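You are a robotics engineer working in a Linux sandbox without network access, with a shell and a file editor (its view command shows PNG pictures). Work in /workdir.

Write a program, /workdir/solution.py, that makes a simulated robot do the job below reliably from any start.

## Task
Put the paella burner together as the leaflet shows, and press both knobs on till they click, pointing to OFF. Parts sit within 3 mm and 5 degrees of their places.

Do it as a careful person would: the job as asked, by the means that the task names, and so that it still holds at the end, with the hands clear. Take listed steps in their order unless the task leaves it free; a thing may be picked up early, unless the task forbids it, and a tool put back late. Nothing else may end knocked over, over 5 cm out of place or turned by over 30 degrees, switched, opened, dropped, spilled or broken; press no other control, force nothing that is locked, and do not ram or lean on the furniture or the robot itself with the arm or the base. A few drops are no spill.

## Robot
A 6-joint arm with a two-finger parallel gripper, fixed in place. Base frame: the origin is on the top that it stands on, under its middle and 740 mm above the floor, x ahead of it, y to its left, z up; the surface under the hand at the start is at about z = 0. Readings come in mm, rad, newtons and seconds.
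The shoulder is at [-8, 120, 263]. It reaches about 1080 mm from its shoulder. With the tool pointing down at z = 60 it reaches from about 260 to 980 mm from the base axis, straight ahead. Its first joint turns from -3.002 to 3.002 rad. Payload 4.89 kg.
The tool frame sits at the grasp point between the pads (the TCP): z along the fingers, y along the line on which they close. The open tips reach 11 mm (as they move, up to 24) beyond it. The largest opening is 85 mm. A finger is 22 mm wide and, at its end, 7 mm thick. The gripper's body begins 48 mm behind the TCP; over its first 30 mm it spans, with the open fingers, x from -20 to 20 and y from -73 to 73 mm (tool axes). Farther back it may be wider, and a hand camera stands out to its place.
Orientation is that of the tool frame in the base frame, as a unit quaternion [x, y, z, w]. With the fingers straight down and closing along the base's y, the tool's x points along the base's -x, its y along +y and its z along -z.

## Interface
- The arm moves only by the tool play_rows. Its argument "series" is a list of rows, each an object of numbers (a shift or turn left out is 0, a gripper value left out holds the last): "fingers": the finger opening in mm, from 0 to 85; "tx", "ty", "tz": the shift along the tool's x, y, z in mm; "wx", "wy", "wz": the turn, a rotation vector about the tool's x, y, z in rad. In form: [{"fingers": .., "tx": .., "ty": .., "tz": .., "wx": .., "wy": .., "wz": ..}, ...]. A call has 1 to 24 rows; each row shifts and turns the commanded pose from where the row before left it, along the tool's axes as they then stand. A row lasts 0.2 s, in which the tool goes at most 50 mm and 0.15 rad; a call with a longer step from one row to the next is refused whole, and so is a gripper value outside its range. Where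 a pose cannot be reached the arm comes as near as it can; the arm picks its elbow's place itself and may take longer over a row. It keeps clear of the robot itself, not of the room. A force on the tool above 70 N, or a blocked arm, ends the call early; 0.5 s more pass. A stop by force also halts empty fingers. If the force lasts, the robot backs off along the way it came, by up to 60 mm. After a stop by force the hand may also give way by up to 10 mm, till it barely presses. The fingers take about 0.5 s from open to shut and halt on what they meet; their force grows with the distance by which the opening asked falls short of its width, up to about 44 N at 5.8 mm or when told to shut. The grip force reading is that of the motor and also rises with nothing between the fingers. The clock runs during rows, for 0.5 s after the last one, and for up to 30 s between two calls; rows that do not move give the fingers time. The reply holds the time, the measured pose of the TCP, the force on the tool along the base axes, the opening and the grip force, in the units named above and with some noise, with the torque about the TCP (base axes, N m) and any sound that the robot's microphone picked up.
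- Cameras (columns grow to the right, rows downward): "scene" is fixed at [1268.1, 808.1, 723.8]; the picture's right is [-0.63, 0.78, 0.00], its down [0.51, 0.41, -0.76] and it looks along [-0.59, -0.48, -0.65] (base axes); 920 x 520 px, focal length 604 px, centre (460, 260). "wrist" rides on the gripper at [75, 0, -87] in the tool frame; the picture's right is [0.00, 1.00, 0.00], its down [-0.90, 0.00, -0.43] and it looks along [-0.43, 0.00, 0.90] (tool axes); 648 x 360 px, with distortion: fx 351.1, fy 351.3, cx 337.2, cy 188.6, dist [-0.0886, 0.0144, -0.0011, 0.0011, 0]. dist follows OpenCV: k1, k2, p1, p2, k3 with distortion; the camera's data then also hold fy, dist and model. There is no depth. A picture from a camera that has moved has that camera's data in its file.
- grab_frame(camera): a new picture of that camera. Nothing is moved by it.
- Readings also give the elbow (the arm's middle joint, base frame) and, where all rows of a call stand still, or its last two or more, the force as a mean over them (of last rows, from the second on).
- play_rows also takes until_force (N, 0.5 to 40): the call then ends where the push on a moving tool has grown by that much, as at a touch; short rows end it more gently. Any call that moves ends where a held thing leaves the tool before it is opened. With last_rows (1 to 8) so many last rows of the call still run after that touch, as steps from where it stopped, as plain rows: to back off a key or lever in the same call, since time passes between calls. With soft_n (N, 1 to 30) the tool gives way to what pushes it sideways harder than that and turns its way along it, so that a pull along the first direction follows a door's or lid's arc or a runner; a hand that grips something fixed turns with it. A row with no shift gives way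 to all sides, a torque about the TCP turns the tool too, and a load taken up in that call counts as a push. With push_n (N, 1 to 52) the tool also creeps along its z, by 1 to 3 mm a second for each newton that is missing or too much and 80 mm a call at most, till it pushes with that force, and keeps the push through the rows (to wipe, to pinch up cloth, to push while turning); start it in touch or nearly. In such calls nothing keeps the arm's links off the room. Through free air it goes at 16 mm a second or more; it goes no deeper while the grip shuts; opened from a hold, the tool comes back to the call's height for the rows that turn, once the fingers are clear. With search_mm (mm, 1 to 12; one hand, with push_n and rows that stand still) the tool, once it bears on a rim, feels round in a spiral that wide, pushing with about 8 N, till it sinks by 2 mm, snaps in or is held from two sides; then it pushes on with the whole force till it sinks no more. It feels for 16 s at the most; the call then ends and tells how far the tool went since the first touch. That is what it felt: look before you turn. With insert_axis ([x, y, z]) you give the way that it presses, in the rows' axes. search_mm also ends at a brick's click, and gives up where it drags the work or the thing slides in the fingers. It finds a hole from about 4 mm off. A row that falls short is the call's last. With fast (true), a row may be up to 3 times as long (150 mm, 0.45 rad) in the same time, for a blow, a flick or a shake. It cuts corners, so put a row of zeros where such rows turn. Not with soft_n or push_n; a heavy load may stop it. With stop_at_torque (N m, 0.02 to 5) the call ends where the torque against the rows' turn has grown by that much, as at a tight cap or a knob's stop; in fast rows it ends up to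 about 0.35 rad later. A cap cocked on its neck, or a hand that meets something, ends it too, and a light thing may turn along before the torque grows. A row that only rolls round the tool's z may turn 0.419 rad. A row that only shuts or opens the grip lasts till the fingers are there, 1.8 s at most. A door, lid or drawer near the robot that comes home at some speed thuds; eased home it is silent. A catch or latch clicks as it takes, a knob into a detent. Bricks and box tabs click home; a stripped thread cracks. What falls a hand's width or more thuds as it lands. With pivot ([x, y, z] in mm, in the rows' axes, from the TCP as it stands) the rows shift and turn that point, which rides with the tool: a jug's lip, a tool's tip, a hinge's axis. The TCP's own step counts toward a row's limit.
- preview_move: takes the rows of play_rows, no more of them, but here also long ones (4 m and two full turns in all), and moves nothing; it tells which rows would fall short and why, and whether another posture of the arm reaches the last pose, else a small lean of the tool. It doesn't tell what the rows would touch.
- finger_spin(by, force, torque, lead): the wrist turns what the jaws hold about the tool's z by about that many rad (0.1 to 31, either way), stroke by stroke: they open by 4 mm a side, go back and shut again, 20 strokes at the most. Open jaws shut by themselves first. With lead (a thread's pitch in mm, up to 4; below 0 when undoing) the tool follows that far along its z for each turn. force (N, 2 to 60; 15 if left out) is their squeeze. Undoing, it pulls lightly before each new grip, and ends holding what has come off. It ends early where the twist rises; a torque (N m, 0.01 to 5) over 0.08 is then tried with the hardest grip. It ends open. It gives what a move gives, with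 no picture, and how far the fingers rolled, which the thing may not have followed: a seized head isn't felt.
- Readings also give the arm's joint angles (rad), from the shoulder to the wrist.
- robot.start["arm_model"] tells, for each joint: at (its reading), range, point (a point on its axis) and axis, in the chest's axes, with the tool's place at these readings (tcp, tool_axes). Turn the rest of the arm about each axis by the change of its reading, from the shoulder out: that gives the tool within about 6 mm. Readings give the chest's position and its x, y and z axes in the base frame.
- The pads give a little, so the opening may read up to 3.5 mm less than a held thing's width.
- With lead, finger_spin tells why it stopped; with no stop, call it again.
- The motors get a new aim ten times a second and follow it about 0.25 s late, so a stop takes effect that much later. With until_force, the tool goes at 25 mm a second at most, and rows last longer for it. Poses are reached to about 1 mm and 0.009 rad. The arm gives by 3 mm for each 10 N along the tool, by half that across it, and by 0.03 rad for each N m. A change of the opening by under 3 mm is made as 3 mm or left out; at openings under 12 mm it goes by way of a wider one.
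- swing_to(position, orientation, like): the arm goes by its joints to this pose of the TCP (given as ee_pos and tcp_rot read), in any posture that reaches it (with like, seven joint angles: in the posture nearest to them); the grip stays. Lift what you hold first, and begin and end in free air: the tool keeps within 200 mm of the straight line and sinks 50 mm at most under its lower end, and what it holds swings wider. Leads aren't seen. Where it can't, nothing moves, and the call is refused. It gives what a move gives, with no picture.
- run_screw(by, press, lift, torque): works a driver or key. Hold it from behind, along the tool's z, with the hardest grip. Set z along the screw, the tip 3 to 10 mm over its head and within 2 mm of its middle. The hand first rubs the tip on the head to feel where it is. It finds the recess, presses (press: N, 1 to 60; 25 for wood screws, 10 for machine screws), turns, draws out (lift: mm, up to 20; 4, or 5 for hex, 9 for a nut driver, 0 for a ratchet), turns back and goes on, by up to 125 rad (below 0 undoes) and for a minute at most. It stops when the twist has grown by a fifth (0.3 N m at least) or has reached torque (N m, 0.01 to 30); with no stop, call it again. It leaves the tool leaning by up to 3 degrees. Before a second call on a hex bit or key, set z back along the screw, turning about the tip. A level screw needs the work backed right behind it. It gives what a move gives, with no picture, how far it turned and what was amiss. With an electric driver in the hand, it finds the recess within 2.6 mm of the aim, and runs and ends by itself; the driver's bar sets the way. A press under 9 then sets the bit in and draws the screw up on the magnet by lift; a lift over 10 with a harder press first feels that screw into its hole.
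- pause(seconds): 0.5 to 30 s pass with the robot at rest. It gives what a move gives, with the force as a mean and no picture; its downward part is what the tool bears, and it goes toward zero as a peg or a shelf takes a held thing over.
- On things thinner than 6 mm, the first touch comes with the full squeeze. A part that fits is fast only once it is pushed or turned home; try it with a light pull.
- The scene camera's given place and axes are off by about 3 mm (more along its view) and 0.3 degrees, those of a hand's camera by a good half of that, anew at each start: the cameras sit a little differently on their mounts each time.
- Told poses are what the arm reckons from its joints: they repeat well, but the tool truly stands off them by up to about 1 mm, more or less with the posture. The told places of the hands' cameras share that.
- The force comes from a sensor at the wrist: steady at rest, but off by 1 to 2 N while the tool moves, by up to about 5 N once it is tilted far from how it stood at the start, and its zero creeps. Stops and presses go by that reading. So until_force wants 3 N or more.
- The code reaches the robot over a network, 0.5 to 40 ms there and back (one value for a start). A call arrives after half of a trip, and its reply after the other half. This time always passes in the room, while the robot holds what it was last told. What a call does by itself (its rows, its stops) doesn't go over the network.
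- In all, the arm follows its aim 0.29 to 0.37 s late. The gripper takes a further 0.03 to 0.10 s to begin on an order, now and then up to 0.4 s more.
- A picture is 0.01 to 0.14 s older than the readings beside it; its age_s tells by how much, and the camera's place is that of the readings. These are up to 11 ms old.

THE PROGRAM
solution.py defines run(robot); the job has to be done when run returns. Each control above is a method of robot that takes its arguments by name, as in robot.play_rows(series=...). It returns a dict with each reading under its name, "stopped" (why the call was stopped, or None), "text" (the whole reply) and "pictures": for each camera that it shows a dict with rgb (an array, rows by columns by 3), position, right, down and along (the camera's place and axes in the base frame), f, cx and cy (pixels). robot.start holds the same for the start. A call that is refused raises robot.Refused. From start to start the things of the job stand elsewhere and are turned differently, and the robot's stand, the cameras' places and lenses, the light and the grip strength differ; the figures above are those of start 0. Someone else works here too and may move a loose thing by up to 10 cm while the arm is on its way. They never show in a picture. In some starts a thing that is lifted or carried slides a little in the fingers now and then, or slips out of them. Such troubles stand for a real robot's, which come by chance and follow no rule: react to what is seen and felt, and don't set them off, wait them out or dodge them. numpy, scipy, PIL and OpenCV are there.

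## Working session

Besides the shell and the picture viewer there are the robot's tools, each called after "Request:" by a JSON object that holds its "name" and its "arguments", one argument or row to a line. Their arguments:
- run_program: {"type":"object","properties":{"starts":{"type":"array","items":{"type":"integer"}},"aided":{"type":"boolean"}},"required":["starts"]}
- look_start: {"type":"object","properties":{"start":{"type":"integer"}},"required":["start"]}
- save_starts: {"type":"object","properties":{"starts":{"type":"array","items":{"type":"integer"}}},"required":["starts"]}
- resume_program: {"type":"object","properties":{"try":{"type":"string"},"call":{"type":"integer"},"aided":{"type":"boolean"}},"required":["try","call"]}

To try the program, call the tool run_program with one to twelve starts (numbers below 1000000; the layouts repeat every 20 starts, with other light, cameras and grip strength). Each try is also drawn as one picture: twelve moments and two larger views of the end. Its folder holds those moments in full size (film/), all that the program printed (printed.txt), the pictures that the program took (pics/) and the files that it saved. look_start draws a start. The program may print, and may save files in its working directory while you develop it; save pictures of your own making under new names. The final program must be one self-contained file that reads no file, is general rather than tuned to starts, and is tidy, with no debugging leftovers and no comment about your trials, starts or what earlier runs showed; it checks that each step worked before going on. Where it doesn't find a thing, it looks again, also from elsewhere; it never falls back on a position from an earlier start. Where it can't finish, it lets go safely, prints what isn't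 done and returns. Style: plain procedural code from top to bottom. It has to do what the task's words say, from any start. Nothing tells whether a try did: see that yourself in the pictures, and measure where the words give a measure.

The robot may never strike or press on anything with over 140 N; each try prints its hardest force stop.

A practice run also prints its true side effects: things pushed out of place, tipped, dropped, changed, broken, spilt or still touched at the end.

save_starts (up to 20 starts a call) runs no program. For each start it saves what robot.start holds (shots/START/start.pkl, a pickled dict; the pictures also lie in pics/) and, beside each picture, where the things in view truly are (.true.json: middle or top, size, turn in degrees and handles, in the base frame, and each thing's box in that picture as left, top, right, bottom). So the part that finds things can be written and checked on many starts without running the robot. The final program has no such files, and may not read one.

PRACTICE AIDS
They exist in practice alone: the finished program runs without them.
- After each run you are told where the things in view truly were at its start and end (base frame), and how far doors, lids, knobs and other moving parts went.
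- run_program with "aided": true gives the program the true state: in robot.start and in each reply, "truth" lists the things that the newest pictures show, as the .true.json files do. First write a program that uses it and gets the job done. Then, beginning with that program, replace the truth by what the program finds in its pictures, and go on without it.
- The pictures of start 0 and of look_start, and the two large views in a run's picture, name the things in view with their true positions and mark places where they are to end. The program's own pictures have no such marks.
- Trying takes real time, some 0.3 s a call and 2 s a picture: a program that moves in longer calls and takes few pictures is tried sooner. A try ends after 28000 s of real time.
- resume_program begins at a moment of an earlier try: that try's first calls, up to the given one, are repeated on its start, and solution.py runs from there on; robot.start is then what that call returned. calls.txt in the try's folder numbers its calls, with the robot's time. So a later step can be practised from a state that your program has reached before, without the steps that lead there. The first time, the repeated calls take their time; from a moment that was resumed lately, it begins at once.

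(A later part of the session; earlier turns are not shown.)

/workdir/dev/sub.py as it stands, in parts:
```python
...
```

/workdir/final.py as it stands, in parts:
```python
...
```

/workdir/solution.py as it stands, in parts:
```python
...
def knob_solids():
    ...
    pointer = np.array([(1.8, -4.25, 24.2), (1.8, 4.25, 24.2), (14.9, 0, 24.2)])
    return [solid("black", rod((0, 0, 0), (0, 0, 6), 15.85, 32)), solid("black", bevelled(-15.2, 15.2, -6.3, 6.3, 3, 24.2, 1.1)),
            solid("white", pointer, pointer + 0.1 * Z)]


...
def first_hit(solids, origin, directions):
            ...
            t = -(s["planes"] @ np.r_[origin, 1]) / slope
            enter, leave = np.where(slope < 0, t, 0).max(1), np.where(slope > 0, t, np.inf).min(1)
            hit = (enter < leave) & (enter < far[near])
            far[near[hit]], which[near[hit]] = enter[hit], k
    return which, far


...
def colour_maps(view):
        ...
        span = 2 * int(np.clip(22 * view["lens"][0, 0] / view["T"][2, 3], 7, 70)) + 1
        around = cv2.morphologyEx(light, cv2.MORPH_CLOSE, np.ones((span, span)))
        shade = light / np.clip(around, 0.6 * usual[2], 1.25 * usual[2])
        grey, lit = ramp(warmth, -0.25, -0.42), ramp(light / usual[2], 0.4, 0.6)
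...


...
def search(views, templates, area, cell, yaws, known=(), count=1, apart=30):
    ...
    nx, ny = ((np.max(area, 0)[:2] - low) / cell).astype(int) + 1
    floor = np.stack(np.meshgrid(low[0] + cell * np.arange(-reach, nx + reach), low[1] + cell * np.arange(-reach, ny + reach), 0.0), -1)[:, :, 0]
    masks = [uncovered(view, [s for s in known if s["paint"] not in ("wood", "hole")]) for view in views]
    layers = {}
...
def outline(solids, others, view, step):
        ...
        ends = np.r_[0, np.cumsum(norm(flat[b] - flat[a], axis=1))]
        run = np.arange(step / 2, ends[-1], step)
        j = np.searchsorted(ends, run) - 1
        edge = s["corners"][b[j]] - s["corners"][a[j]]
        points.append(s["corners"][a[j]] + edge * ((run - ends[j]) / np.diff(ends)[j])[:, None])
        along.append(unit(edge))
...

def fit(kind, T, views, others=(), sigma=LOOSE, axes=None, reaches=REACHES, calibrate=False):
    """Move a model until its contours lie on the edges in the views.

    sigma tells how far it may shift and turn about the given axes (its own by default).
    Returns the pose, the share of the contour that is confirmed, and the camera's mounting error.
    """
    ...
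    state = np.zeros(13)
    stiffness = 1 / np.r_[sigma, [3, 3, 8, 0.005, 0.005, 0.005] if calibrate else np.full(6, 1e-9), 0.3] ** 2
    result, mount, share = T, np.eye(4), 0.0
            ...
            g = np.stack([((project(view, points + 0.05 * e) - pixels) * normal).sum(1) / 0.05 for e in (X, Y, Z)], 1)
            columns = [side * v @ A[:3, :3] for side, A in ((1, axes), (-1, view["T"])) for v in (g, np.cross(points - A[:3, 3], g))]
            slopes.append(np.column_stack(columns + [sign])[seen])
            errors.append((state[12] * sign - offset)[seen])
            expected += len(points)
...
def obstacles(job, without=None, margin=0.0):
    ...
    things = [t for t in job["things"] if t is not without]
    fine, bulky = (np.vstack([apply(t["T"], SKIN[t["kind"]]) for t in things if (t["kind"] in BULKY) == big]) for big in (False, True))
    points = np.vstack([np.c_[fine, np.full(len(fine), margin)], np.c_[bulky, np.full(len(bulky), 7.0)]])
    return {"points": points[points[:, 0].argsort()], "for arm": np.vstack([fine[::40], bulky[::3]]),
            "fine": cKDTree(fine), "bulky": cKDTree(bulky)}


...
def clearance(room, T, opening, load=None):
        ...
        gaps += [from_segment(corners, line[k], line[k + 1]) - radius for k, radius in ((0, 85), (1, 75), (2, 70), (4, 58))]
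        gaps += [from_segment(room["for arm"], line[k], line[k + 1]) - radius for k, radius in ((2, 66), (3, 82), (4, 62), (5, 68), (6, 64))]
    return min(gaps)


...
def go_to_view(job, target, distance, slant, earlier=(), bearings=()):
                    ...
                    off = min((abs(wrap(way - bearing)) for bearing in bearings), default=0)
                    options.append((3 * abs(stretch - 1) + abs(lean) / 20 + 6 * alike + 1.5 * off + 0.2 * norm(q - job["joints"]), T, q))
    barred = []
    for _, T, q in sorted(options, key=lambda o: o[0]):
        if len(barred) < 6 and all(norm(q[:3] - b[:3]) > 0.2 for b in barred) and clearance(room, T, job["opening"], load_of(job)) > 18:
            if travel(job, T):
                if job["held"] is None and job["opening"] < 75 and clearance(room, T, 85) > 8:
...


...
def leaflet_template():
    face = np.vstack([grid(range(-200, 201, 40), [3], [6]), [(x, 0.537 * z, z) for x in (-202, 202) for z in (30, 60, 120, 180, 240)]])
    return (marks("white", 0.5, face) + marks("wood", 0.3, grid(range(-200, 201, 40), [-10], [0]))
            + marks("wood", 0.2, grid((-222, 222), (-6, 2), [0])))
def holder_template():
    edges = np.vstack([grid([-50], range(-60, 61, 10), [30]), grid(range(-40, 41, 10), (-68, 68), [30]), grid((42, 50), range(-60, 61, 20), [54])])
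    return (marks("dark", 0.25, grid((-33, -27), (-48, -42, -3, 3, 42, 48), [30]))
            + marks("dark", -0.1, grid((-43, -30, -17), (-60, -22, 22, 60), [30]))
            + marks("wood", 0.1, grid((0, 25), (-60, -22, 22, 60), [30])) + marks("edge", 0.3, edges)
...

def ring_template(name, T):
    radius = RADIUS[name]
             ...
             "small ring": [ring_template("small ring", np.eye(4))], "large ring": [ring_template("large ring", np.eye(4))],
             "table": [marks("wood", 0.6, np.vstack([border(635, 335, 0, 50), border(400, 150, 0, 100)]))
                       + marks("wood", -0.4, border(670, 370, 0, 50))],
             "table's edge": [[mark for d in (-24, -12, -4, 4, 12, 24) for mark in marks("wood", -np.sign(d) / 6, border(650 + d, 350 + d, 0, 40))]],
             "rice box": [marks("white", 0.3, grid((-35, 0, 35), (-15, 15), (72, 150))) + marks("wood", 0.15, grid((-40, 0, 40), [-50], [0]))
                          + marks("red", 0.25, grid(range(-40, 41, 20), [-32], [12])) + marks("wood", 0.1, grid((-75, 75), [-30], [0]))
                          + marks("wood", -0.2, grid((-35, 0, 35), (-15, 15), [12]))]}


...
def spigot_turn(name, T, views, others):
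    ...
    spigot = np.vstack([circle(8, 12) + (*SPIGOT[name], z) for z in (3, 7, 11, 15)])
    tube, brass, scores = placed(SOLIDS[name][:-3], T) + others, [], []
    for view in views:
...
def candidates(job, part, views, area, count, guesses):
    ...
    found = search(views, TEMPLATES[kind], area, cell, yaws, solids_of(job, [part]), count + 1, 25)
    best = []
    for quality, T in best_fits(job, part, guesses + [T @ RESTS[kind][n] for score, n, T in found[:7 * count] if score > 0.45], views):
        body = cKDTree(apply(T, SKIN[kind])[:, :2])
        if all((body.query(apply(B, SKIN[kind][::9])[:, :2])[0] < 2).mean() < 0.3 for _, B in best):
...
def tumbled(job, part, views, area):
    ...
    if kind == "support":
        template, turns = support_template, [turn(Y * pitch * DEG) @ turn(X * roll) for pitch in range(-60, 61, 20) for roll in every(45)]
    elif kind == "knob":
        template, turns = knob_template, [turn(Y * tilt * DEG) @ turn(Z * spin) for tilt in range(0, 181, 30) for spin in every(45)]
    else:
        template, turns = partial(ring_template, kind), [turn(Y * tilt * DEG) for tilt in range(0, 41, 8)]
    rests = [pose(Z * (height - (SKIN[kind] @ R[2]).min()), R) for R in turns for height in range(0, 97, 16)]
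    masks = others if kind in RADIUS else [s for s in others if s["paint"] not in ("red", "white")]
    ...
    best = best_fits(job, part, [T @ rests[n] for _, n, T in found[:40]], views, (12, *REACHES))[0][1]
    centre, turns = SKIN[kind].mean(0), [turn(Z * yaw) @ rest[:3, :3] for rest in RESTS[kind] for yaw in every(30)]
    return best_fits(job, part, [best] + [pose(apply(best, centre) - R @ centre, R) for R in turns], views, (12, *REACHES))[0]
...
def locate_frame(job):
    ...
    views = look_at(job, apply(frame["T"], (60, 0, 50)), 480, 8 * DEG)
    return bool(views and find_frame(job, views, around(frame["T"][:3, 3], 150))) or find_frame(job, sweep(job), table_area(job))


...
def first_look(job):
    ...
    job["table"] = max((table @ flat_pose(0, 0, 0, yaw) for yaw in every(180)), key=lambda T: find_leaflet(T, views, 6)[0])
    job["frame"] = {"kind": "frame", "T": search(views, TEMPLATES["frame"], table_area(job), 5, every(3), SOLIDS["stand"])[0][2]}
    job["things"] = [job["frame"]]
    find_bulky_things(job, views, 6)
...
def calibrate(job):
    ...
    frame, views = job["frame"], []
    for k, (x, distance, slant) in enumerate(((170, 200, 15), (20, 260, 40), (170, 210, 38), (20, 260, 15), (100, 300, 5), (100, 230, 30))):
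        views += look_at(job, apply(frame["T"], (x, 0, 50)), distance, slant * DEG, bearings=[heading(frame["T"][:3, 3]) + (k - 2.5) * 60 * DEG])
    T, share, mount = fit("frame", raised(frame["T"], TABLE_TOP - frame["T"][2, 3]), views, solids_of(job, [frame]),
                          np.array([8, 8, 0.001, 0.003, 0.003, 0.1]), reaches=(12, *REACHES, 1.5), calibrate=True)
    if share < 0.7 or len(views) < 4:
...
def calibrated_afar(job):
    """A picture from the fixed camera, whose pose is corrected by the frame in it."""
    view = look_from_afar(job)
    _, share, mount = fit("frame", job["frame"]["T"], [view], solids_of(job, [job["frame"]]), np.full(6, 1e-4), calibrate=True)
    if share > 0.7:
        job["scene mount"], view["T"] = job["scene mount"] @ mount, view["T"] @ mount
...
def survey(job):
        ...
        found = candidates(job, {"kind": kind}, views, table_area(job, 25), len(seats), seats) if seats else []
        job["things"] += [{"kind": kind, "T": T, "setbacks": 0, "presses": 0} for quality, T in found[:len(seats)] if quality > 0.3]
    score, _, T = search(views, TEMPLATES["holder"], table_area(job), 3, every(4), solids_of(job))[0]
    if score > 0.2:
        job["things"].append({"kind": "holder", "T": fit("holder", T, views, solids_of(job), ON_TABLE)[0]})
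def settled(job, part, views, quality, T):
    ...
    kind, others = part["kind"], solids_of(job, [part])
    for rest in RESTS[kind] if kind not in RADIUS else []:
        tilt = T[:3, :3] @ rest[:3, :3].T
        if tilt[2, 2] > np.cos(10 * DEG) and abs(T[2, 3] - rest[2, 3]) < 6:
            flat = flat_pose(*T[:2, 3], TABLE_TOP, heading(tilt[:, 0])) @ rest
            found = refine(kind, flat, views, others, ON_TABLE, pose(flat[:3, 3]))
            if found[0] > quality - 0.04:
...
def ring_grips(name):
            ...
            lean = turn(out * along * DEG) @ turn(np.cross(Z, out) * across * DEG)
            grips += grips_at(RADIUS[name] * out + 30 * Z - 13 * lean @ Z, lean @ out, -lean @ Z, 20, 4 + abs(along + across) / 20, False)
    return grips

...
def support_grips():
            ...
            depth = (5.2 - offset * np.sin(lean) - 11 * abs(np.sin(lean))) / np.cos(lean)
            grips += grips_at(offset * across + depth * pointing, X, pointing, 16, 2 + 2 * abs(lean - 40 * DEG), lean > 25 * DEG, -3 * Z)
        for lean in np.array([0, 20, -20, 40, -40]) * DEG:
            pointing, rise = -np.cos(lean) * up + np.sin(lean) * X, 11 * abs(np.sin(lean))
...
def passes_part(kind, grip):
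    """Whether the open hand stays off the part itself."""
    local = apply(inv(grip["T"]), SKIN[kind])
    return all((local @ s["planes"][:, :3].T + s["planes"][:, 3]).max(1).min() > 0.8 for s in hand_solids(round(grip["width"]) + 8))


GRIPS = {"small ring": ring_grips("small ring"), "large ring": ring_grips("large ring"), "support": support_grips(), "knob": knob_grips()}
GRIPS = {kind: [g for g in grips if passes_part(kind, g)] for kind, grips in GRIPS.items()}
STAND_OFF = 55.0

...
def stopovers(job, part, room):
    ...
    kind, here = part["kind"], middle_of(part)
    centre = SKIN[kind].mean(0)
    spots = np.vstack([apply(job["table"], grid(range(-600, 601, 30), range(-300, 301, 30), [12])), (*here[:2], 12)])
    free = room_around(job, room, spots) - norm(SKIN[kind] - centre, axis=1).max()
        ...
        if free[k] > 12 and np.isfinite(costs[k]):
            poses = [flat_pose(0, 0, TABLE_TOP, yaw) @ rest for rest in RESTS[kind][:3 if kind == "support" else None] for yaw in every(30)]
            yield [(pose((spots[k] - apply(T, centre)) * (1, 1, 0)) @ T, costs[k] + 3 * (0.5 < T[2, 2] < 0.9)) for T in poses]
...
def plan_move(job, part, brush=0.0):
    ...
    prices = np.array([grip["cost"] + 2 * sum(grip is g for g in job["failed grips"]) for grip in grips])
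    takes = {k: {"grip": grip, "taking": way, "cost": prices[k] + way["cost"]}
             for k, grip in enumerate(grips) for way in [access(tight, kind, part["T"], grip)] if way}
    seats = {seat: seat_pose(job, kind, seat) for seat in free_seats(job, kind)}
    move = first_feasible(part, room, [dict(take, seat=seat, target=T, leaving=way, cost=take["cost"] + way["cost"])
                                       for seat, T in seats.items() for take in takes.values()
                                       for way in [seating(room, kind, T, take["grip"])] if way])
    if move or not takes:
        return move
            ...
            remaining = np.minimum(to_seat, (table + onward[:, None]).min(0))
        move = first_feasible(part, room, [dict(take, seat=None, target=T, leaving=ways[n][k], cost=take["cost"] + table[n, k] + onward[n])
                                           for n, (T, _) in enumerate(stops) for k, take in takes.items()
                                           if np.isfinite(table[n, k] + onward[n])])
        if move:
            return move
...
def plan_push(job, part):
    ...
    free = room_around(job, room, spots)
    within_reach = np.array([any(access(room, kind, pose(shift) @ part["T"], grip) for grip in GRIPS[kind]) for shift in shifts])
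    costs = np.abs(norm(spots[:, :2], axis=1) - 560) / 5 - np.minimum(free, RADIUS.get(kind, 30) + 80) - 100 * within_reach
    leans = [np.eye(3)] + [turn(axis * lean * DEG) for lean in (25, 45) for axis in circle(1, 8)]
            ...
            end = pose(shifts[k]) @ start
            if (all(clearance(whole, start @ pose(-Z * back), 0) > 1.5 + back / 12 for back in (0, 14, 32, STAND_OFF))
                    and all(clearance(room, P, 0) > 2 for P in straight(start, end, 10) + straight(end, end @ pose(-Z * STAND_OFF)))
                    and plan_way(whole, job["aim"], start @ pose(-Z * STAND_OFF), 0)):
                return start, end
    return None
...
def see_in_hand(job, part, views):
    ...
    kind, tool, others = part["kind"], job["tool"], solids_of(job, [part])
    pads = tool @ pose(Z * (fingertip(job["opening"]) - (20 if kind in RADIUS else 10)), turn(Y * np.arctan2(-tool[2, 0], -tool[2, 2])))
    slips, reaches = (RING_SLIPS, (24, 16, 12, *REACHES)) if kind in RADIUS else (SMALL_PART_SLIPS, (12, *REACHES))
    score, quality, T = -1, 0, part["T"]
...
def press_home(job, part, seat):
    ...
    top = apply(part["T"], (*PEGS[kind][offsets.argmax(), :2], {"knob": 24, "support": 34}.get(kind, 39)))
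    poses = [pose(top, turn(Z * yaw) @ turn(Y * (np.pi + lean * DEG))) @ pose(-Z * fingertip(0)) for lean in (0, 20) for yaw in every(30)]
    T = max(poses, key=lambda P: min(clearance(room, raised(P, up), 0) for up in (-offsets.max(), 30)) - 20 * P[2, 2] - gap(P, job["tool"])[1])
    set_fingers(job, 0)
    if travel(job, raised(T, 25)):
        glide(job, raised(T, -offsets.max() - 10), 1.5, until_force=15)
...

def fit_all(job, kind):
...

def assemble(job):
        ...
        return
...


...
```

```bash
cd /workdir && cat > /tmp/tidy.py <<'EOF'
exec(open('dev/sub.py').read())
sub('p1',
'''    return [solid("black", rod((0, 0, 0), (0, 0, 6), 15.85, 32)), solid("black", bevelled(-15.2, 15.2, -6.3, 6.3, 3, 24.2, 1.1)),
            solid("white", pointer, pointer + 0.1 * Z)]''',
'''    return [solid("black", rod((0, 0, 0), (0, 0, 6), 15.85, 32)),
            solid("black", bevelled(-15.2, 15.2, -6.3, 6.3, 3, 24.2, 1.1)), solid("white", pointer, pointer + 0.1 * Z)]''')
sub('p2',
'''            enter, leave = np.where(slope < 0, t, 0).max(1), np.where(slope > 0, t, np.inf).min(1)
            hit = (enter < leave) & (enter < far[near])
            far[near[hit]], which[near[hit]] = enter[hit], k''',
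'''            front, back = np.where(slope < 0, t, 0).max(1), np.where(slope > 0, t, np.inf).min(1)
            hit = (front < back) & (front < far[near])
            far[near[hit]], which[near[hit]] = front[hit], k''',
'''        around = cv2.morphologyEx(light, cv2.MORPH_CLOSE, np.ones((span, span)))
        shade = light / np.clip(around, ''','''        ground = cv2.morphologyEx(light, cv2.MORPH_CLOSE, np.ones((span, span)))
        shade = light / np.clip(ground, ''',
'''    floor = np.stack(np.meshgrid(low[0] + cell * np.arange(-reach, nx + reach), low[1] + cell * np.arange(-reach, ny + reach), 0.0), -1)[:, :, 0]
''','''    xs, ys = low[0] + cell * np.arange(-reach, nx + reach), low[1] + cell * np.arange(-reach, ny + reach)
    floor = np.stack(np.meshgrid(xs, ys, 0.0), -1)[:, :, 0]
''',
'''        run = np.arange(step / 2, ends[-1], step)
        j = np.searchsorted(ends, run) - 1''','''        stations = np.arange(step / 2, ends[-1], step)
        j = np.searchsorted(ends, stations) - 1''',
'((run - ends[j])','((stations - ends[j])',
'reaches=REACHES, calibrate=False):','reaches=REACHES, free_camera=False):',
'0.005, 0.005, 0.005] if calibrate else','0.005, 0.005, 0.005] if free_camera else',
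'''    sigma tells how far it may shift and turn about the given axes (its own by default).
''','''    sigma tells how far it may shift and turn about the given axes (its own by default); a free camera may move too.
''',
'''            columns = [side * v @ A[:3, :3] for side, A in ((1, axes), (-1, view["T"])) for v in (g, np.cross(points - A[:3, 3], g))]
''','''            columns = [side * v @ A[:3, :3] for side, A in ((1, axes), (-1, view["T"]))
                       for v in (g, np.cross(points - A[:3, 3], g))]
''')
sub('p3',
'''    fine, bulky = (np.vstack([apply(t["T"], SKIN[t["kind"]]) for t in things if (t["kind"] in BULKY) == big]) for big in (False, True))
''','''    fine, bulky = (np.vstack([apply(t["T"], SKIN[t["kind"]]) for t in things if (t["kind"] in BULKY) == big])
                   for big in (False, True))
''',
'''        gaps += [from_segment(room["for arm"], line[k], line[k + 1]) - radius for k, radius in ((2, 66), (3, 82), (4, 62), (5, 68), (6, 64))]
''','''        gaps += [from_segment(room["for arm"], line[k], line[k + 1]) - radius
                 for k, radius in ((2, 66), (3, 82), (4, 62), (5, 68), (6, 64))]
''',
'''                    options.append((3 * abs(stretch - 1) + abs(lean) / 20 + 6 * alike + 1.5 * off + 0.2 * norm(q - job["joints"]), T, q))
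''','''                    cost = 3 * abs(stretch - 1) + abs(lean) / 20 + 6 * alike + 1.5 * off + 0.2 * norm(q - job["joints"])
                    options.append((cost, T, q))
''',
'''        if len(barred) < 6 and all(norm(q[:3] - b[:3]) > 0.2 for b in barred) and clearance(room, T, job["opening"], load_of(job)) > 18:
''','''        untried = len(barred) < 6 and all(norm(q[:3] - b[:3]) > 0.2 for b in barred)
        if untried and clearance(room, T, job["opening"], load_of(job)) > 18:
''')
sub('p4',
'''    face = np.vstack([grid(range(-200, 201, 40), [3], [6]), [(x, 0.537 * z, z) for x in (-202, 202) for z in (30, 60, 120, 180, 240)]])
''','''    sides = [(x, 0.537 * z, z) for x in (-202, 202) for z in (30, 60, 120, 180, 240)]
    face = np.vstack([grid(range(-200, 201, 40), [3], [6]), sides])
''',
'''    edges = np.vstack([grid([-50], range(-60, 61, 10), [30]), grid(range(-40, 41, 10), (-68, 68), [30]), grid((42, 50), range(-60, 61, 20), [54])])
''','''    edges = np.vstack([grid([-50], range(-60, 61, 10), [30]), grid(range(-40, 41, 10), (-68, 68), [30]),
                       grid((42, 50), range(-60, 61, 20), [54])])
''',
'''def ring_template(name, T):''','''def rice_box_template():
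    return (marks("white", 0.3, grid((-35, 0, 35), (-15, 15), (72, 150))) + marks("wood", 0.15, grid((-40, 0, 40), [-50], [0]))
            + marks("red", 0.25, grid(range(-40, 41, 20), [-32], [12])) + marks("wood", 0.1, grid((-75, 75), [-30], [0]))
            + marks("wood", -0.2, grid((-35, 0, 35), (-15, 15), [12])))


def table_template():
    top = np.vstack([border(635, 335, 0, 50), border(400, 150, 0, 100)])
    return marks("wood", 0.6, top) + marks("wood", -0.4, border(670, 370, 0, 50))


def table_edge_template():
    return [mark for d in (-24, -12, -4, 4, 12, 24) for mark in marks("wood", -np.sign(d) / 6, border(650 + d, 350 + d, 0, 40))]


def ring_template(name, T):''',
'''             "table": [marks("wood", 0.6, np.vstack([border(635, 335, 0, 50), border(400, 150, 0, 100)]))
                       + marks("wood", -0.4, border(670, 370, 0, 50))],
             "table's edge": [[mark for d in (-24, -12, -4, 4, 12, 24) for mark in marks("wood", -np.sign(d) / 6, border(650 + d, 350 + d, 0, 40))]],
             "rice box": [marks("white", 0.3, grid((-35, 0, 35), (-15, 15), (72, 150))) + marks("wood", 0.15, grid((-40, 0, 40), [-50], [0]))
                          + marks("red", 0.25, grid(range(-40, 41, 20), [-32], [12])) + marks("wood", 0.1, grid((-75, 75), [-30], [0]))
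                          + marks("wood", -0.2, grid((-35, 0, 35), (-15, 15), [12]))]}
''','''             "table": [table_template()], "table's edge": [table_edge_template()], "rice box": [rice_box_template()]}
''',
'''    tube, brass, scores = placed(SOLIDS[name][:-3], T) + others, [], []''','''    tube, brass = placed(SOLIDS[name][:-3], T) + others, []''',
'''    best = []
    for quality, T in best_fits(job, part, guesses + [T @ RESTS[kind][n] for score, n, T in found[:7 * count] if score > 0.45], views):
''','''    likely, best = [T @ RESTS[kind][n] for score, n, T in found[:7 * count] if score > 0.45], []
    for quality, T in best_fits(job, part, guesses + likely, views):
''',
'''        template, turns = support_template, [turn(Y * pitch * DEG) @ turn(X * roll) for pitch in range(-60, 61, 20) for roll in every(45)]
''','''        template = support_template
        turns = [turn(Y * pitch * DEG) @ turn(X * roll) for pitch in range(-60, 61, 20) for roll in every(45)]
''',
'''        template, turns = knob_template, [turn(Y * tilt * DEG) @ turn(Z * spin) for tilt in range(0, 181, 30) for spin in every(45)]
''','''        template = knob_template
        turns = [turn(Y * tilt * DEG) @ turn(Z * spin) for tilt in range(0, 181, 30) for spin in every(45)]
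''',
'''        template, turns = partial(ring_template, kind), [turn(Y * tilt * DEG) for tilt in range(0, 41, 8)]
''','''        template = partial(ring_template, kind)
        turns = [turn(Y * tilt * DEG) for tilt in range(0, 41, 8)]
''',
'''[turn(Z * yaw) @ rest[:3, :3] for rest in RESTS[kind] for yaw in every(30)]''','''[turn(Z * yaw) @ lying[:3, :3] for lying in RESTS[kind] for yaw in every(30)]''',
'''    return bool(views and find_frame(job, views, around(frame["T"][:3, 3], 150))) or find_frame(job, sweep(job), table_area(job))
''','''    if views and find_frame(job, views, around(frame["T"][:3, 3], 150)):
        return True
    return find_frame(job, sweep(job), table_area(job))
''',
'''    job["frame"] = {"kind": "frame", "T": search(views, TEMPLATES["frame"], table_area(job), 5, every(3), SOLIDS["stand"])[0][2]}
''','''    frame = search(views, TEMPLATES["frame"], table_area(job), 5, every(3), SOLIDS["stand"])[0][2]
    job["frame"] = {"kind": "frame", "T": frame}
''',
'''    for k, (x, distance, slant) in enumerate(((170, 200, 15), (20, 260, 40), (170, 210, 38), (20, 260, 15), (100, 300, 5), (100, 230, 30))):
        views += look_at(job, apply(frame["T"], (x, 0, 50)), distance, slant * DEG, bearings=[heading(frame["T"][:3, 3]) + (k - 2.5) * 60 * DEG])
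''','''    shots = ((170, 200, 15), (20, 260, 40), (170, 210, 38), (20, 260, 15), (100, 300, 5), (100, 230, 30))
    for k, (x, distance, slant) in enumerate(shots):
        bearing = heading(frame["T"][:3, 3]) + (k - 2.5) * 60 * DEG
        views += look_at(job, apply(frame["T"], (x, 0, 50)), distance, slant * DEG, bearings=[bearing])
''',
'reaches=(12, *REACHES, 1.5), calibrate=True)','reaches=(12, *REACHES, 1.5), free_camera=True)',
'''    view = look_from_afar(job)
    _, share, mount = fit("frame", job["frame"]["T"], [view], solids_of(job, [job["frame"]]), np.full(6, 1e-4), calibrate=True)
''','''    view, frame = look_from_afar(job), job["frame"]
    _, share, mount = fit("frame", frame["T"], [view], solids_of(job, [frame]), np.full(6, 1e-4), free_camera=True)
''',
'''        job["things"] += [{"kind": kind, "T": T, "setbacks": 0, "presses": 0} for quality, T in found[:len(seats)] if quality > 0.3]
''','''        job["things"] += [{"kind": kind, "T": T, "setbacks": 0, "presses": 0}
                          for quality, T in found[:len(seats)] if quality > 0.3]
''',
'''    for rest in RESTS[kind] if kind not in RADIUS else []:
        tilt = T[:3, :3] @ rest[:3, :3].T
        if tilt[2, 2] > np.cos(10 * DEG) and abs(T[2, 3] - rest[2, 3]) < 6:
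            flat = flat_pose(*T[:2, 3], TABLE_TOP, heading(tilt[:, 0])) @ rest
''','''    for lying in RESTS[kind] if kind not in RADIUS else []:
        tilt = T[:3, :3] @ lying[:3, :3].T
        if tilt[2, 2] > np.cos(10 * DEG) and abs(T[2, 3] - lying[2, 3]) < 6:
            flat = flat_pose(*T[:2, 3], TABLE_TOP, heading(tilt[:, 0])) @ lying
''')
sub('p5',
'''            grips += grips_at(RADIUS[name] * out + 30 * Z - 13 * lean @ Z, lean @ out, -lean @ Z, 20, 4 + abs(along + across) / 20, False)
''','''            tip = RADIUS[name] * out + 30 * Z - 13 * lean @ Z
            grips += grips_at(tip, lean @ out, -lean @ Z, 20, 4 + abs(along + across) / 20, False)
''',
'''            grips += grips_at(offset * across + depth * pointing, X, pointing, 16, 2 + 2 * abs(lean - 40 * DEG), lean > 25 * DEG, -3 * Z)
''','''            tip = offset * across + depth * pointing
            grips += grips_at(tip, X, pointing, 16, 2 + 2 * abs(lean - 40 * DEG), lean > 25 * DEG, -3 * Z)
''',
'''    local = apply(inv(grip["T"]), SKIN[kind])
    return all((local @ s["planes"][:, :3].T + s["planes"][:, 3]).max(1).min() > 0.8 for s in hand_solids(round(grip["width"]) + 8))
''','''    local, hand = apply(inv(grip["T"]), SKIN[kind]), hand_solids(round(grip["width"]) + 8)
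    return all((local @ s["planes"][:, :3].T + s["planes"][:, 3]).max(1).min() > 0.8 for s in hand)
''',
'''GRIPS = {"small ring": ring_grips("small ring"), "large ring": ring_grips("large ring"), "support": support_grips(), "knob": knob_grips()}
''','''GRIPS = {"small ring": ring_grips("small ring"), "large ring": ring_grips("large ring"),
         "support": support_grips(), "knob": knob_grips()}
''',
'''    centre = SKIN[kind].mean(0)
    spots = np.vstack(''','''    centre, rests = SKIN[kind].mean(0), RESTS[kind][:3 if kind == "support" else None]
    spots = np.vstack(''',
'''[flat_pose(0, 0, TABLE_TOP, yaw) @ rest for rest in RESTS[kind][:3 if kind == "support" else None] for yaw in every(30)]''',
'''[flat_pose(0, 0, TABLE_TOP, yaw) @ lying for lying in rests for yaw in every(30)]''',
'''    move = first_feasible(part, room, [dict(take, seat=seat, target=T, leaving=way, cost=take["cost"] + way["cost"])
                                       for seat, T in seats.items() for take in takes.values()
                                       for way in [seating(room, kind, T, take["grip"])] if way])
''','''    moves = [dict(pick, seat=seat, target=T, leaving=way, cost=pick["cost"] + way["cost"]) for seat, T in seats.items()
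             for pick in picks.values() for way in [seating(room, kind, T, pick["grip"])] if way]
    move = first_feasible(part, room, moves)
''',
'''    takes = {k: {''','''    picks = {k: {''',
'if move or not takes:','if move or not picks:',
'''        move = first_feasible(part, room, [dict(take, seat=None, target=T, leaving=ways[n][k], cost=take["cost"] + table[n, k] + onward[n])
                                           for n, (T, _) in enumerate(stops) for k, take in takes.items()
                                           if np.isfinite(table[n, k] + onward[n])])
''','''        moves = [dict(pick, seat=None, target=T, leaving=ways[n][k], cost=pick["cost"] + table[n, k] + onward[n])
                 for n, (T, _) in enumerate(stops) for k, pick in picks.items() if np.isfinite(table[n, k] + onward[n])]
        move = first_feasible(part, room, moves)
''',
'''    within_reach = np.array([any(access(room, kind, pose(shift) @ part["T"], grip) for grip in GRIPS[kind]) for shift in shifts])
''','''    grippable = np.array([any(access(room, kind, pose(shift) @ part["T"], grip) for grip in GRIPS[kind]) for shift in shifts])
''',
'- 100 * within_reach','- 100 * grippable',
'''            if (all(clearance(whole, start @ pose(-Z * back), 0) > 1.5 + back / 12 for back in (0, 14, 32, STAND_OFF))
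                    and all(clearance(room, P, 0) > 2 for P in straight(start, end, 10) + straight(end, end @ pose(-Z * STAND_OFF)))
''','''            if (all(clearance(whole, start @ pose(-Z * back), 0) > 1.5 + back / 12 for back in (0, 14, 32, STAND_OFF))
                    and all(clearance(room, P, 0) > 2 for P in straight(start, end, 10))
                    and all(clearance(room, P, 0) > 2 for P in straight(end, end @ pose(-Z * STAND_OFF)))
''')
sub('p6',
'''    pads = tool @ pose(Z * (fingertip(job["opening"]) - (20 if kind in RADIUS else 10)), turn(Y * np.arctan2(-tool[2, 0], -tool[2, 2])))
''','''    contact = fingertip(job["opening"]) - (20 if kind in RADIUS else 10)
    pads = tool @ pose(Z * contact, turn(Y * np.arctan2(-tool[2, 0], -tool[2, 2])))
''',
'''    poses = [pose(top, turn(Z * yaw) @ turn(Y * (np.pi + lean * DEG))) @ pose(-Z * fingertip(0)) for lean in (0, 20) for yaw in every(30)]
    T = max(poses, key=lambda P: min(clearance(room, raised(P, up), 0) for up in (-offsets.max(), 30)) - 20 * P[2, 2] - gap(P, job["tool"])[1])
''','''    poses = [pose(top, turn(Z * yaw) @ turn(Y * (np.pi + lean * DEG))) @ pose(-Z * fingertip(0))
             for lean in (0, 20) for yaw in every(30)]
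    T = max(poses, key=lambda P: min(clearance(room, raised(P, up), 0) for up in (-offsets.max(), 30))
            - 20 * P[2, 2] - gap(P, job["tool"])[1])
''',
'''def fit_all(job, kind):''','''def fill_seats(job, kind):''',
'''def assemble(job):
    if not any(locate_frame(job) and calibrate(job) for _ in range(4)):
        return
    survey(job)
    if all(fit_all(job, kind) for kind in SEATS):
        check_burner(job)
        all(fit_all(job, kind) for kind in SEATS)
''','''def fit_parts(job):
    """Fit what is still loose, in the leaflet's order, going on only while each step works. Returns whether all did."""
    return all(fill_seats(job, kind) for kind in SEATS)


def assemble(job):
    if not any(locate_frame(job) and calibrate(job) for _ in range(4)):
        print("The burner's frame was not found.")
        return
    survey(job)
    if fit_parts(job):
        check_burner(job)
        fit_parts(job)
''')
EOF
python /tmp/tidy.py && python final.py && awk 'length>128 {print FILENAME":"FNR": "$0}' solution.py; wc -l solution.py; grep -rn "calibrate=\|fit_all" dev/*.py src/*.py | head; python -m pyflakes solution.py 2>&1 | head
```

```text
1668 solution.py
dev/fing3.py:22:        T,share,m=fit('frame',F0,cal,[],np.array([8,8,sz,0.003,0.003,0.1]),reaches=(12,*REACHES,1.5),calibrate=True)
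python3.13: No module named pyflakes
```

```bash
cd /workdir && export OMP_NUM_THREADS=1 OPENBLAS_NUM_THREADS=1 && cat > /tmp/eq.py <<'EOF'
import glob, types, numpy as np, symtable, builtins, ast
def load(d):
    text="\n\n".join(open(f).read().rstrip("\n")+"\n" for f in sorted(glob.glob(d+"/p[0-9]*.py")))
    text="".join(l for l in text.splitlines(True) if "debug" not in l)
    g={}; exec(compile(text,d,'exec'),g); return g,text
a,_=load('/workdir/src_030'); b,text=load('/workdir/src')
def same(x,y):
    if isinstance(x,dict): return x.keys()==y.keys() and all(same(x[k],y[k]) for k in x)
    if isinstance(x,(list,tuple)): return len(x)==len(y) and all(same(p,q) for p,q in zip(x,y))
    if isinstance(x,np.ndarray): return np.array_equal(x,y)
    return x==y
for k in ('TEMPLATES','GRIPS','SOLIDS','SKIN','RESTS','SEATS'): print(k,same(a[k],b[k]))
# undefined globals, shadowing, unused
funcs={k for k,v in b.items() if isinstance(v,types.FunctionType)}
used=set()
def walk(t):
    for s in t.get_symbols():
        n=s.get_name()
        if t.get_type()!='module' and str(t.get_type())!='SymbolTableType.MODULE':
            if s.is_global() and s.is_referenced():
                used.add(n)
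                if n not in b and not hasattr(builtins,n): print('UNDEFINED',t.get_name(),n)
            if s.is_local() and n in funcs: print('shadow',t.get_name(),n)
        elif s.is_referenced(): used.add(n)
    for c in t.get_children(): walk(c)
walk(symtable.symtable(text,'s','exec'))
print('unused',[k for k in b if k not in used and not k.startswith('__')])
EOF
python /tmp/eq.py; grep -n -i "start \|run [0-9]\|trial\|earlier\|debug\|open(" solution.py | head -30; ls dev; ls runs | tail -3
```

```text
TEMPLATES True
GRIPS True
SOLIDS True
SKIN True
RESTS True
SEATS True
unused ['skin', 'SPACING', 'passes_part', 'run']
89:    return np.vstack([start + rim, end + rim])
608:    """Free legs from start to goal, over the lowest height that leaves room; failing that, with a detour."""
651:    """Resample a path into rows of at most pace mm that start and end gently."""
733:def go_to_view(job, target, distance, slant, earlier=(), bearings=()):
734:    """Bring the camera to about this distance and slant from a target, on another side than in the earlier views."""
743:                    alike = sum(max(0, 0.55 - norm(sight - unit(v["T"][:3, 3] - target))) for v in earlier)
759:def look_at(job, target, distance, slant, earlier=(), bearings=()):
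761:    return [look(job)] if go_to_view(job, target, distance, slant, earlier, bearings) else []
1371:            start = pose((*(centre - behind * direction)[:2], height), R) @ pose(-Z * fingertip(0))
1373:            if (all(clearance(whole, start @ pose(-Z * back), 0) > 1.5 + back / 12 for back in (0, 14, 32, STAND_OFF))
1376:                    and plan_way(whole, job["aim"], start @ pose(-Z * STAND_OFF), 0)):
1396:    start = job["aim"]
1397:    glide(job, start @ pose(-Z * 12), 5)
1398:    glide(job, start @ pose(-Z * STAND_OFF))
1513:    snaps, zero, start = job["snaps"], rest(job)[2], job["aim"]
1544:    if travel(job, start @ pose(-Z * STAND_OFF)):
dbg.py
dims.py
ev1.py
ev2.py
ex1.py
ex2.py
ex3.py
ex4.py
ex5.py
ex6.py
ex7.py
ex8.py
ex_base.py
fing.py
fing2.py
fing3.py
fitframe.py
fitparts.py
frame4.pkl
g2.py
g3.py
g4.py
geo.py
hand.pkl
kin.py
lf.py
lf2.py
lf3.py
lf4.py
lg.sh
load.py
mc.py
mc2.py
mod.py
off.py
pp.py
pt.py
ring110.pkl
ring55.pkl
rp.py
sheet.py
shots4.pkl
st1.py
sub.py
sum.py
t.py
tb.py
tumb.py
why15.py
x_drop.py
x_take.py
030_start77
030_start78
030_start79
```

Request:
{"name": "run_program", "arguments": {
  "starts": [200,201,202,203,204,205,206,208,209,210,211,212]
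}}

```text
start 200: the program ran to its end; ended at 666 s after 417 calls; force stops 0; side effects: none; picture: runs/031_start200/film.png
truly, at the start (base frame, mm): burner frame middle [618.0, 294.0, 43.0], turned -92.0 degrees; small burner ring middle [213.0, 118.0, 20.0], turned -165.0 degrees; large burner ring middle [946.0, 212.0, 20.0], turned -158.0 degrees; pan support middle [38.0, 359.0, 7.0], turned -13.0 degrees; pan support middle [411.0, 272.0, 6.0], turned -91.0 degrees; pan support middle [223.0, 320.0, 35.0], turned 180.0 degrees; gas knob middle [313.0, 238.0, 12.0], turned 13.0 degrees; gas knob middle [344.0, 394.0, 12.0], turned -118.0 degrees; leaflet middle [542.0, -71.0, 133.0], turned -175.0 degrees
truly, at the end (base frame, mm): burner frame middle [618.0, 294.0, 43.0], turned -92.0 degrees; small burner ring middle [621.0, 374.0, 76.0], turned -92.0 degrees; large burner ring middle [621.0, 374.0, 76.0], turned -92.0 degrees; pan support middle [617.0, 263.0, 89.0], turned -92.0 degrees; pan support middle [527.0, 433.0, 89.0], turned 148.0 degrees; pan support middle [719.0, 426.0, 89.0], turned 28.0 degrees; gas knob middle [644.0, 173.0, 80.0], turned -92.0 degrees; gas knob middle [584.0, 175.0, 80.0], turned -92.0 degrees
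The burner is assembled.

start 201: the program ran to its end; ended at 587 s after 382 calls; force stops 0; side effects: none; picture: runs/031_start201/film.png
truly, at the start (base frame, mm): burner frame middle [524.0, 212.0, 43.0], turned 175.0 degrees; small burner ring middle [229.0, 111.0, 20.0], turned -178.0 degrees; large burner ring middle [902.0, 266.0, 20.0], turned -143.0 degrees; pan support middle [223.0, 360.0, 35.0], turned -180.0 degrees; pan support middle [68.0, 379.0, 7.0], turned 1.0 degrees; pan support middle [71.0, 249.0, 6.0], turned 85.0 degrees; gas knob middle [678.0, 412.0, 12.0], turned -160.0 degrees; gas knob middle [302.0, 407.0, 12.0], turned -94.0 degrees; support holder middle [215.0, 315.0, 27.0], turned -180.0 degrees
truly, at the end (base frame, mm): burner frame middle [524.0, 212.0, 43.0], turned 175.0 degrees; small burner ring middle [603.0, 204.0, 76.0], turned 174.0 degrees; large burner ring middle [603.0, 205.0, 76.0], turned 175.0 degrees; pan support middle [493.0, 215.0, 89.0], turned 175.0 degrees; pan support middle [668.0, 295.0, 89.0], turned 55.0 degrees; pan support middle [649.0, 103.0, 89.0], turned -65.0 degrees; gas knob middle [407.0, 253.0, 80.0], turned 174.0 degrees; gas knob middle [401.0, 193.0, 80.0], turned 175.0 degrees
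The burner is assembled.

start 202: the program ran to its end; ended at 656 s after 415 calls; force stops 0; side effects: none; picture: runs/031_start202/film.png
truly, at the start (base frame, mm): burner frame middle [527.0, 199.0, 43.0], turned 177.0 degrees; small burner ring middle [226.0, 142.0, 20.0], turned -160.0 degrees; large burner ring middle [909.0, 219.0, 20.0], turned 120.0 degrees; pan support middle [60.0, 337.0, 6.0], turned 137.0 degrees; pan support middle [269.0, 399.0, 7.0], turned 169.0 degrees; pan support middle [247.0, 269.0, 35.0], turned -178.0 degrees; gas knob middle [598.0, 392.0, 12.0], turned -58.0 degrees; gas knob middle [348.0, 389.0, 12.0], turned 132.0 degrees; leaflet middle [494.0, -105.0, 133.0], turned -169.0 degrees; support holder middle [237.0, 314.0, 27.0], turned -178.0 degrees
truly, at the end (base frame, mm): burner frame middle [527.0, 199.0, 43.0], turned 177.0 degrees; small burner ring middle [607.0, 194.0, 76.0], turned 176.0 degrees; large burner ring middle [606.0, 194.0, 76.0], turned 177.0 degrees; pan support middle [667.0, 287.0, 89.0], turned 57.0 degrees; pan support middle [496.0, 201.0, 89.0], turned 177.0 degrees; pan support middle [656.0, 95.0, 89.0], turned -63.0 degrees; gas knob middle [405.0, 176.0, 80.0], turned 177.0 degrees; gas knob middle [408.0, 236.0, 80.0], turned 177.0 degrees; leaflet middle [494.0, -105.0, 133.0], turned -169.0 degrees
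The burner is assembled.

start 203: the program ran to its end; ended at 1079 s after 674 calls; force stops 0; side effects: none; picture: runs/031_start203/film.png
truly, at the start (base frame, mm): burner frame middle [590.0, -155.0, 43.0], turned 3.0 degrees; small burner ring middle [881.0, -71.0, 20.0], turned 6.0 degrees; large burner ring middle [259.0, -190.0, 20.0], turned -95.0 degrees; pan support middle [826.0, -365.0, -13.0], turned -70.0 degrees; pan support middle [1051.0, -215.0, 6.0], turned -38.0 degrees; pan support middle [927.0, -203.0, 6.0], turned -15.0 degrees; gas knob middle [632.0, -354.0, 12.0], turned 139.0 degrees; gas knob middle [720.0, -346.0, 12.0], turned -59.0 degrees; leaflet middle [621.0, 150.0, 133.0], turned 9.0 degrees
truly, at the end (base frame, mm): burner frame middle [591.0, -154.0, 43.0], turned 2.0 degrees; small burner ring middle [511.0, -157.0, 76.0], turned 2.0 degrees; large burner ring middle [512.0, -158.0, 76.0], turned 3.0 degrees; pan support middle [452.0, -64.0, 89.0], turned 122.0 degrees; pan support middle [460.0, -256.0, 89.0], turned -118.0 degrees; pan support middle [622.0, -152.0, 89.0], turned 2.0 degrees; gas knob middle [713.0, -179.0, 80.0], turned 2.0 degrees; gas knob middle [710.0, -119.0, 80.0], turned 3.0 degrees
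The burner is assembled.

start 204: the program ran to its end; ended at 713 s after 445 calls; force stops 0; side effects: none; picture: runs/031_start204/film.png
truly, at the start (base frame, mm): burner frame middle [548.0, 212.0, 43.0], turned -176.0 degrees; small burner ring middle [270.0, 128.0, 20.0], turned -165.0 degrees; large burner ring middle [891.0, 198.0, 20.0], turned -176.0 degrees; pan support middle [220.0, 413.0, 6.0], turned 152.0 degrees; pan support middle [223.0, 315.0, 35.0], turned 180.0 degrees; pan support middle [119.0, 207.0, 6.0], turned -117.0 degrees; gas knob middle [320.0, 280.0, 12.0], turned -111.0 degrees; gas knob middle [602.0, 412.0, 12.0], turned -167.0 degrees; leaflet middle [528.0, -79.0, 133.0], turned -176.0 degrees
truly, at the end (base frame, mm): burner frame middle [548.0, 212.0, 43.0], turned -176.0 degrees; small burner ring middle [627.0, 218.0, 76.0], turned -176.0 degrees; large burner ring middle [627.0, 218.0, 76.0], turned -176.0 degrees; pan support middle [676.0, 317.0, 89.0], turned 64.0 degrees; pan support middle [517.0, 209.0, 89.0], turned -176.0 degrees; pan support middle [689.0, 126.0, 89.0], turned -56.0 degrees; gas knob middle [426.0, 233.0, 80.0], turned -176.0 degrees; gas knob middle [430.0, 173.0, 80.0], turned -176.0 degrees; leaflet middle [528.0, -79.0, 133.0], turned -176.0 degrees
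The burner is assembled.

start 205: the program ran to its end; ended at 621 s after 408 calls; force stops 0; side effects: none; picture: runs/031_start205/film.png
truly, at the start (base frame, mm): burner frame middle [561.0, 235.0, 43.0], turned -15.0 degrees; small burner ring middle [244.0, 113.0, 20.0], turned -153.0 degrees; large burner ring middle [934.0, 63.0, 20.0], turned 101.0 degrees; pan support middle [223.0, 360.0, 35.0], turned -180.0 degrees; pan support middle [223.0, 315.0, 35.0], turned -180.0 degrees; pan support middle [147.0, 428.0, 6.0], turned 4.0 degrees; gas knob middle [303.0, 392.0, 12.0], turned 177.0 degrees; gas knob middle [109.0, 323.0, 12.0], turned 130.0 degrees; leaflet middle [475.0, -105.0, 133.0], turned 178.0 degrees; support holder middle [215.0, 315.0, 27.0], turned -180.0 degrees
truly, at the end (base frame, mm): burner frame middle [561.0, 235.0, 43.0], turned -15.0 degrees; small burner ring middle [484.0, 256.0, 76.0], turned -15.0 degrees; large burner ring middle [484.0, 255.0, 76.0], turned -15.0 degrees; pan support middle [406.0, 178.0, 89.0], turned -135.0 degrees; pan support middle [591.0, 226.0, 89.0], turned -15.0 degrees; pan support middle [457.0, 363.0, 89.0], turned 105.0 degrees; gas knob middle [669.0, 174.0, 80.0], turned -15.0 degrees; gas knob middle [685.0, 232.0, 80.0], turned -16.0 degrees
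The burner is assembled.

start 206: the program ran to its end; ended at 761 s after 463 calls; force stops 0; side effects: none; picture: runs/031_start206/film.png
truly, at the start (base frame, mm): burner frame middle [328.0, -383.0, 42.0], turned 90.0 degrees; small burner ring middle [227.0, -99.0, 20.0], turned 122.0 degrees; large burner ring middle [305.0, -819.0, 20.0], turned 132.0 degrees; pan support middle [474.0, 60.0, 6.0], turned 79.0 degrees; pan support middle [406.0, 30.0, 6.0], turned 96.0 degrees; pan support middle [361.0, 6.0, 6.0], turned 137.0 degrees; gas knob middle [360.0, -165.0, 12.0], turned -137.0 degrees; gas knob middle [493.0, -151.0, 12.0], turned 113.0 degrees
truly, at the end (base frame, mm): burner frame middle [327.0, -383.0, 42.0], turned 89.0 degrees; small burner ring middle [327.0, -463.0, 76.0], turned 89.0 degrees; large burner ring middle [327.0, -463.0, 76.0], turned 89.0 degrees; pan support middle [327.0, -352.0, 89.0], turned 89.0 degrees; pan support middle [422.0, -520.0, 89.0], turned -30.0 degrees; pan support middle [230.0, -517.0, 89.0], turned -151.0 degrees; gas knob middle [299.0, -263.0, 80.0], turned 89.0 degrees; gas knob middle [359.0, -263.0, 80.0], turned 89.0 degrees
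The burner is assembled.

start 208: the program ran to its end; ended at 608 s after 375 calls; force stops 0; side effects: none; picture: runs/031_start208/film.png
truly, at the start (base frame, mm): burner frame middle [515.0, 285.0, 43.0], turned 180.0 degrees; small burner ring middle [220.0, 182.0, 20.0], turned -148.0 degrees; large burner ring middle [873.0, 281.0, 20.0], turned -128.0 degrees; pan support middle [251.0, 418.0, 34.0], turned 138.0 degrees; pan support middle [99.0, 340.0, 7.0], turned -24.0 degrees; pan support middle [240.0, 320.0, 35.0], turned -178.0 degrees; gas knob middle [485.0, 481.0, 12.0], turned -46.0 degrees; gas knob middle [61.0, 420.0, 12.0], turned -94.0 degrees; leaflet middle [520.0, -70.0, 133.0], turned 177.0 degrees
truly, at the end (base frame, mm): burner frame middle [515.0, 285.0, 43.0], turned 180.0 degrees; small burner ring middle [595.0, 285.0, 76.0], turned 180.0 degrees; large burner ring middle [595.0, 285.0, 76.0], turned -180.0 degrees; pan support middle [650.0, 189.0, 89.0], turned -60.0 degrees; pan support middle [650.0, 381.0, 89.0], turned 60.0 degrees; pan support middle [484.0, 285.0, 89.0], turned 180.0 degrees; gas knob middle [395.0, 255.0, 80.0], turned -180.0 degrees; gas knob middle [395.0, 315.0, 80.0], turned -180.0 degrees
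The burner is assembled.

start 209: the program ran to its end; ended at 663 s after 409 calls; force stops 0; side effects: none; picture: runs/031_start209/film.png
truly, at the start (base frame, mm): burner frame middle [553.0, 216.0, 43.0], turned 176.0 degrees; small burner ring middle [271.0, 142.0, 20.0], turned -147.0 degrees; large burner ring middle [975.0, 194.0, 20.0], turned 22.0 degrees; pan support middle [85.0, 373.0, 6.0], turned 162.0 degrees; pan support middle [229.0, 316.0, 35.0], turned 177.0 degrees; pan support middle [339.0, 405.0, 6.0], turned 0.0 degrees; gas knob middle [495.0, 408.0, 12.0], turned -94.0 degrees; gas knob middle [423.0, 419.0, 12.0], turned 87.0 degrees; leaflet middle [497.0, -61.0, 133.0], turned 180.0 degrees
truly, at the end (base frame, mm): burner frame middle [553.0, 216.0, 43.0], turned 176.0 degrees; small burner ring middle [632.0, 211.0, 76.0], turned 176.0 degrees; large burner ring middle [633.0, 210.0, 76.0], turned 176.0 degrees; pan support middle [695.0, 303.0, 89.0], turned 56.0 degrees; pan support middle [522.0, 218.0, 89.0], turned 176.0 degrees; pan support middle [682.0, 111.0, 89.0], turned -64.0 degrees; gas knob middle [431.0, 194.0, 80.0], turned 177.0 degrees; gas knob middle [435.0, 254.0, 80.0], turned 176.0 degrees; leaflet middle [497.0, -61.0, 133.0], turned 180.0 degrees
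The burner is assembled.

start 210: the program ran to its end; ended at 708 s after 429 calls; force stops 0; side effects: none; picture: runs/031_start210/film.png
truly, at the start (base frame, mm): burner frame middle [515.0, 185.0, 43.0], turned 180.0 degrees; small burner ring middle [207.0, 74.0, 20.0], turned 178.0 degrees; large burner ring middle [900.0, 186.0, 20.0], turned 107.0 degrees; pan support middle [255.0, 362.0, 6.0], turned 144.0 degrees; pan support middle [102.0, 349.0, 6.0], turned 116.0 degrees; pan support middle [225.0, 236.0, 35.0], turned 178.0 degrees; gas knob middle [518.0, 365.0, 12.0], turned 113.0 degrees; gas knob middle [308.0, 274.0, 12.0], turned 13.0 degrees; support holder middle [218.0, 282.0, 27.0], turned 178.0 degrees
truly, at the end (base frame, mm): burner frame middle [515.0, 185.0, 43.0], turned 180.0 degrees; small burner ring middle [594.0, 185.0, 76.0], turned 180.0 degrees; large burner ring middle [595.0, 185.0, 76.0], turned 180.0 degrees; pan support middle [650.0, 89.0, 89.0], turned -60.0 degrees; pan support middle [484.0, 186.0, 89.0], turned 180.0 degrees; pan support middle [651.0, 281.0, 89.0], turned 60.0 degrees; gas knob middle [395.0, 155.0, 80.0], turned 180.0 degrees; gas knob middle [395.0, 215.0, 80.0], turned 180.0 degrees
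The burner is assembled.

start 211: the program ran to its end; ended at 756 s after 464 calls; force stops 0; side effects: none; picture: runs/031_start211/film.png
truly, at the start (base frame, mm): burner frame middle [538.0, 310.0, 43.0], turned 9.0 degrees; small burner ring middle [248.0, 185.0, 20.0], turned -152.0 degrees; large burner ring middle [912.0, 275.0, 20.0], turned -138.0 degrees; pan support middle [223.0, 410.0, 35.0], turned -180.0 degrees; pan support middle [191.0, 480.0, 6.0], turned 0.0 degrees; pan support middle [93.0, 194.0, 6.0], turned -130.0 degrees; gas knob middle [312.0, 392.0, 12.0], turned -134.0 degrees; gas knob middle [308.0, 453.0, 12.0], turned -55.0 degrees; support holder middle [215.0, 365.0, 27.0], turned -180.0 degrees
truly, at the end (base frame, mm): burner frame middle [538.0, 310.0, 43.0], turned 9.0 degrees; small burner ring middle [460.0, 298.0, 76.0], turned 9.0 degrees; large burner ring middle [460.0, 297.0, 76.0], turned 9.0 degrees; pan support middle [390.0, 384.0, 89.0], turned 129.0 degrees; pan support middle [569.0, 314.0, 89.0], turned 9.0 degrees; pan support middle [419.0, 195.0, 89.0], turned -111.0 degrees; gas knob middle [662.0, 298.0, 80.0], turned 9.0 degrees; gas knob middle [653.0, 357.0, 80.0], turned 9.0 degrees; leaflet middle [458.0, -33.0, 133.0], turned 179.0 degrees
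The burner is assembled.

start 212: the program ran to its end; ended at 641 s after 416 calls; force stops 0; side effects: none; picture: runs/031_start212/film.png
truly, at the start (base frame, mm): burner frame middle [561.0, 216.0, 43.0], turned -179.0 degrees; small burner ring middle [243.0, 162.0, 20.0], turned -141.0 degrees; large burner ring middle [922.0, 201.0, 20.0], turned -113.0 degrees; pan support middle [256.0, 396.0, 6.0], turned 117.0 degrees; pan support middle [126.0, 371.0, 6.0], turned -132.0 degrees; pan support middle [203.0, 296.0, 35.0], turned -177.0 degrees; gas knob middle [386.0, 353.0, 12.0], turned -130.0 degrees; gas knob middle [483.0, 415.0, 12.0], turned 11.0 degrees; leaflet middle [621.0, -108.0, 133.0], turned 180.0 degrees; support holder middle [192.0, 341.0, 27.0], turned -177.0 degrees
truly, at the end (base frame, mm): burner frame middle [561.0, 216.0, 43.0], turned -179.0 degrees; small burner ring middle [641.0, 218.0, 76.0], turned -179.0 degrees; large burner ring middle [641.0, 218.0, 76.0], turned -179.0 degrees; pan support middle [695.0, 314.0, 89.0], turned 61.0 degrees; pan support middle [530.0, 216.0, 89.0], turned -179.0 degrees; pan support middle [698.0, 123.0, 89.0], turned -59.0 degrees; gas knob middle [441.0, 185.0, 80.0], turned -180.0 degrees; gas knob middle [441.0, 245.0, 80.0], turned -179.0 degrees
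The burner is assembled.
```

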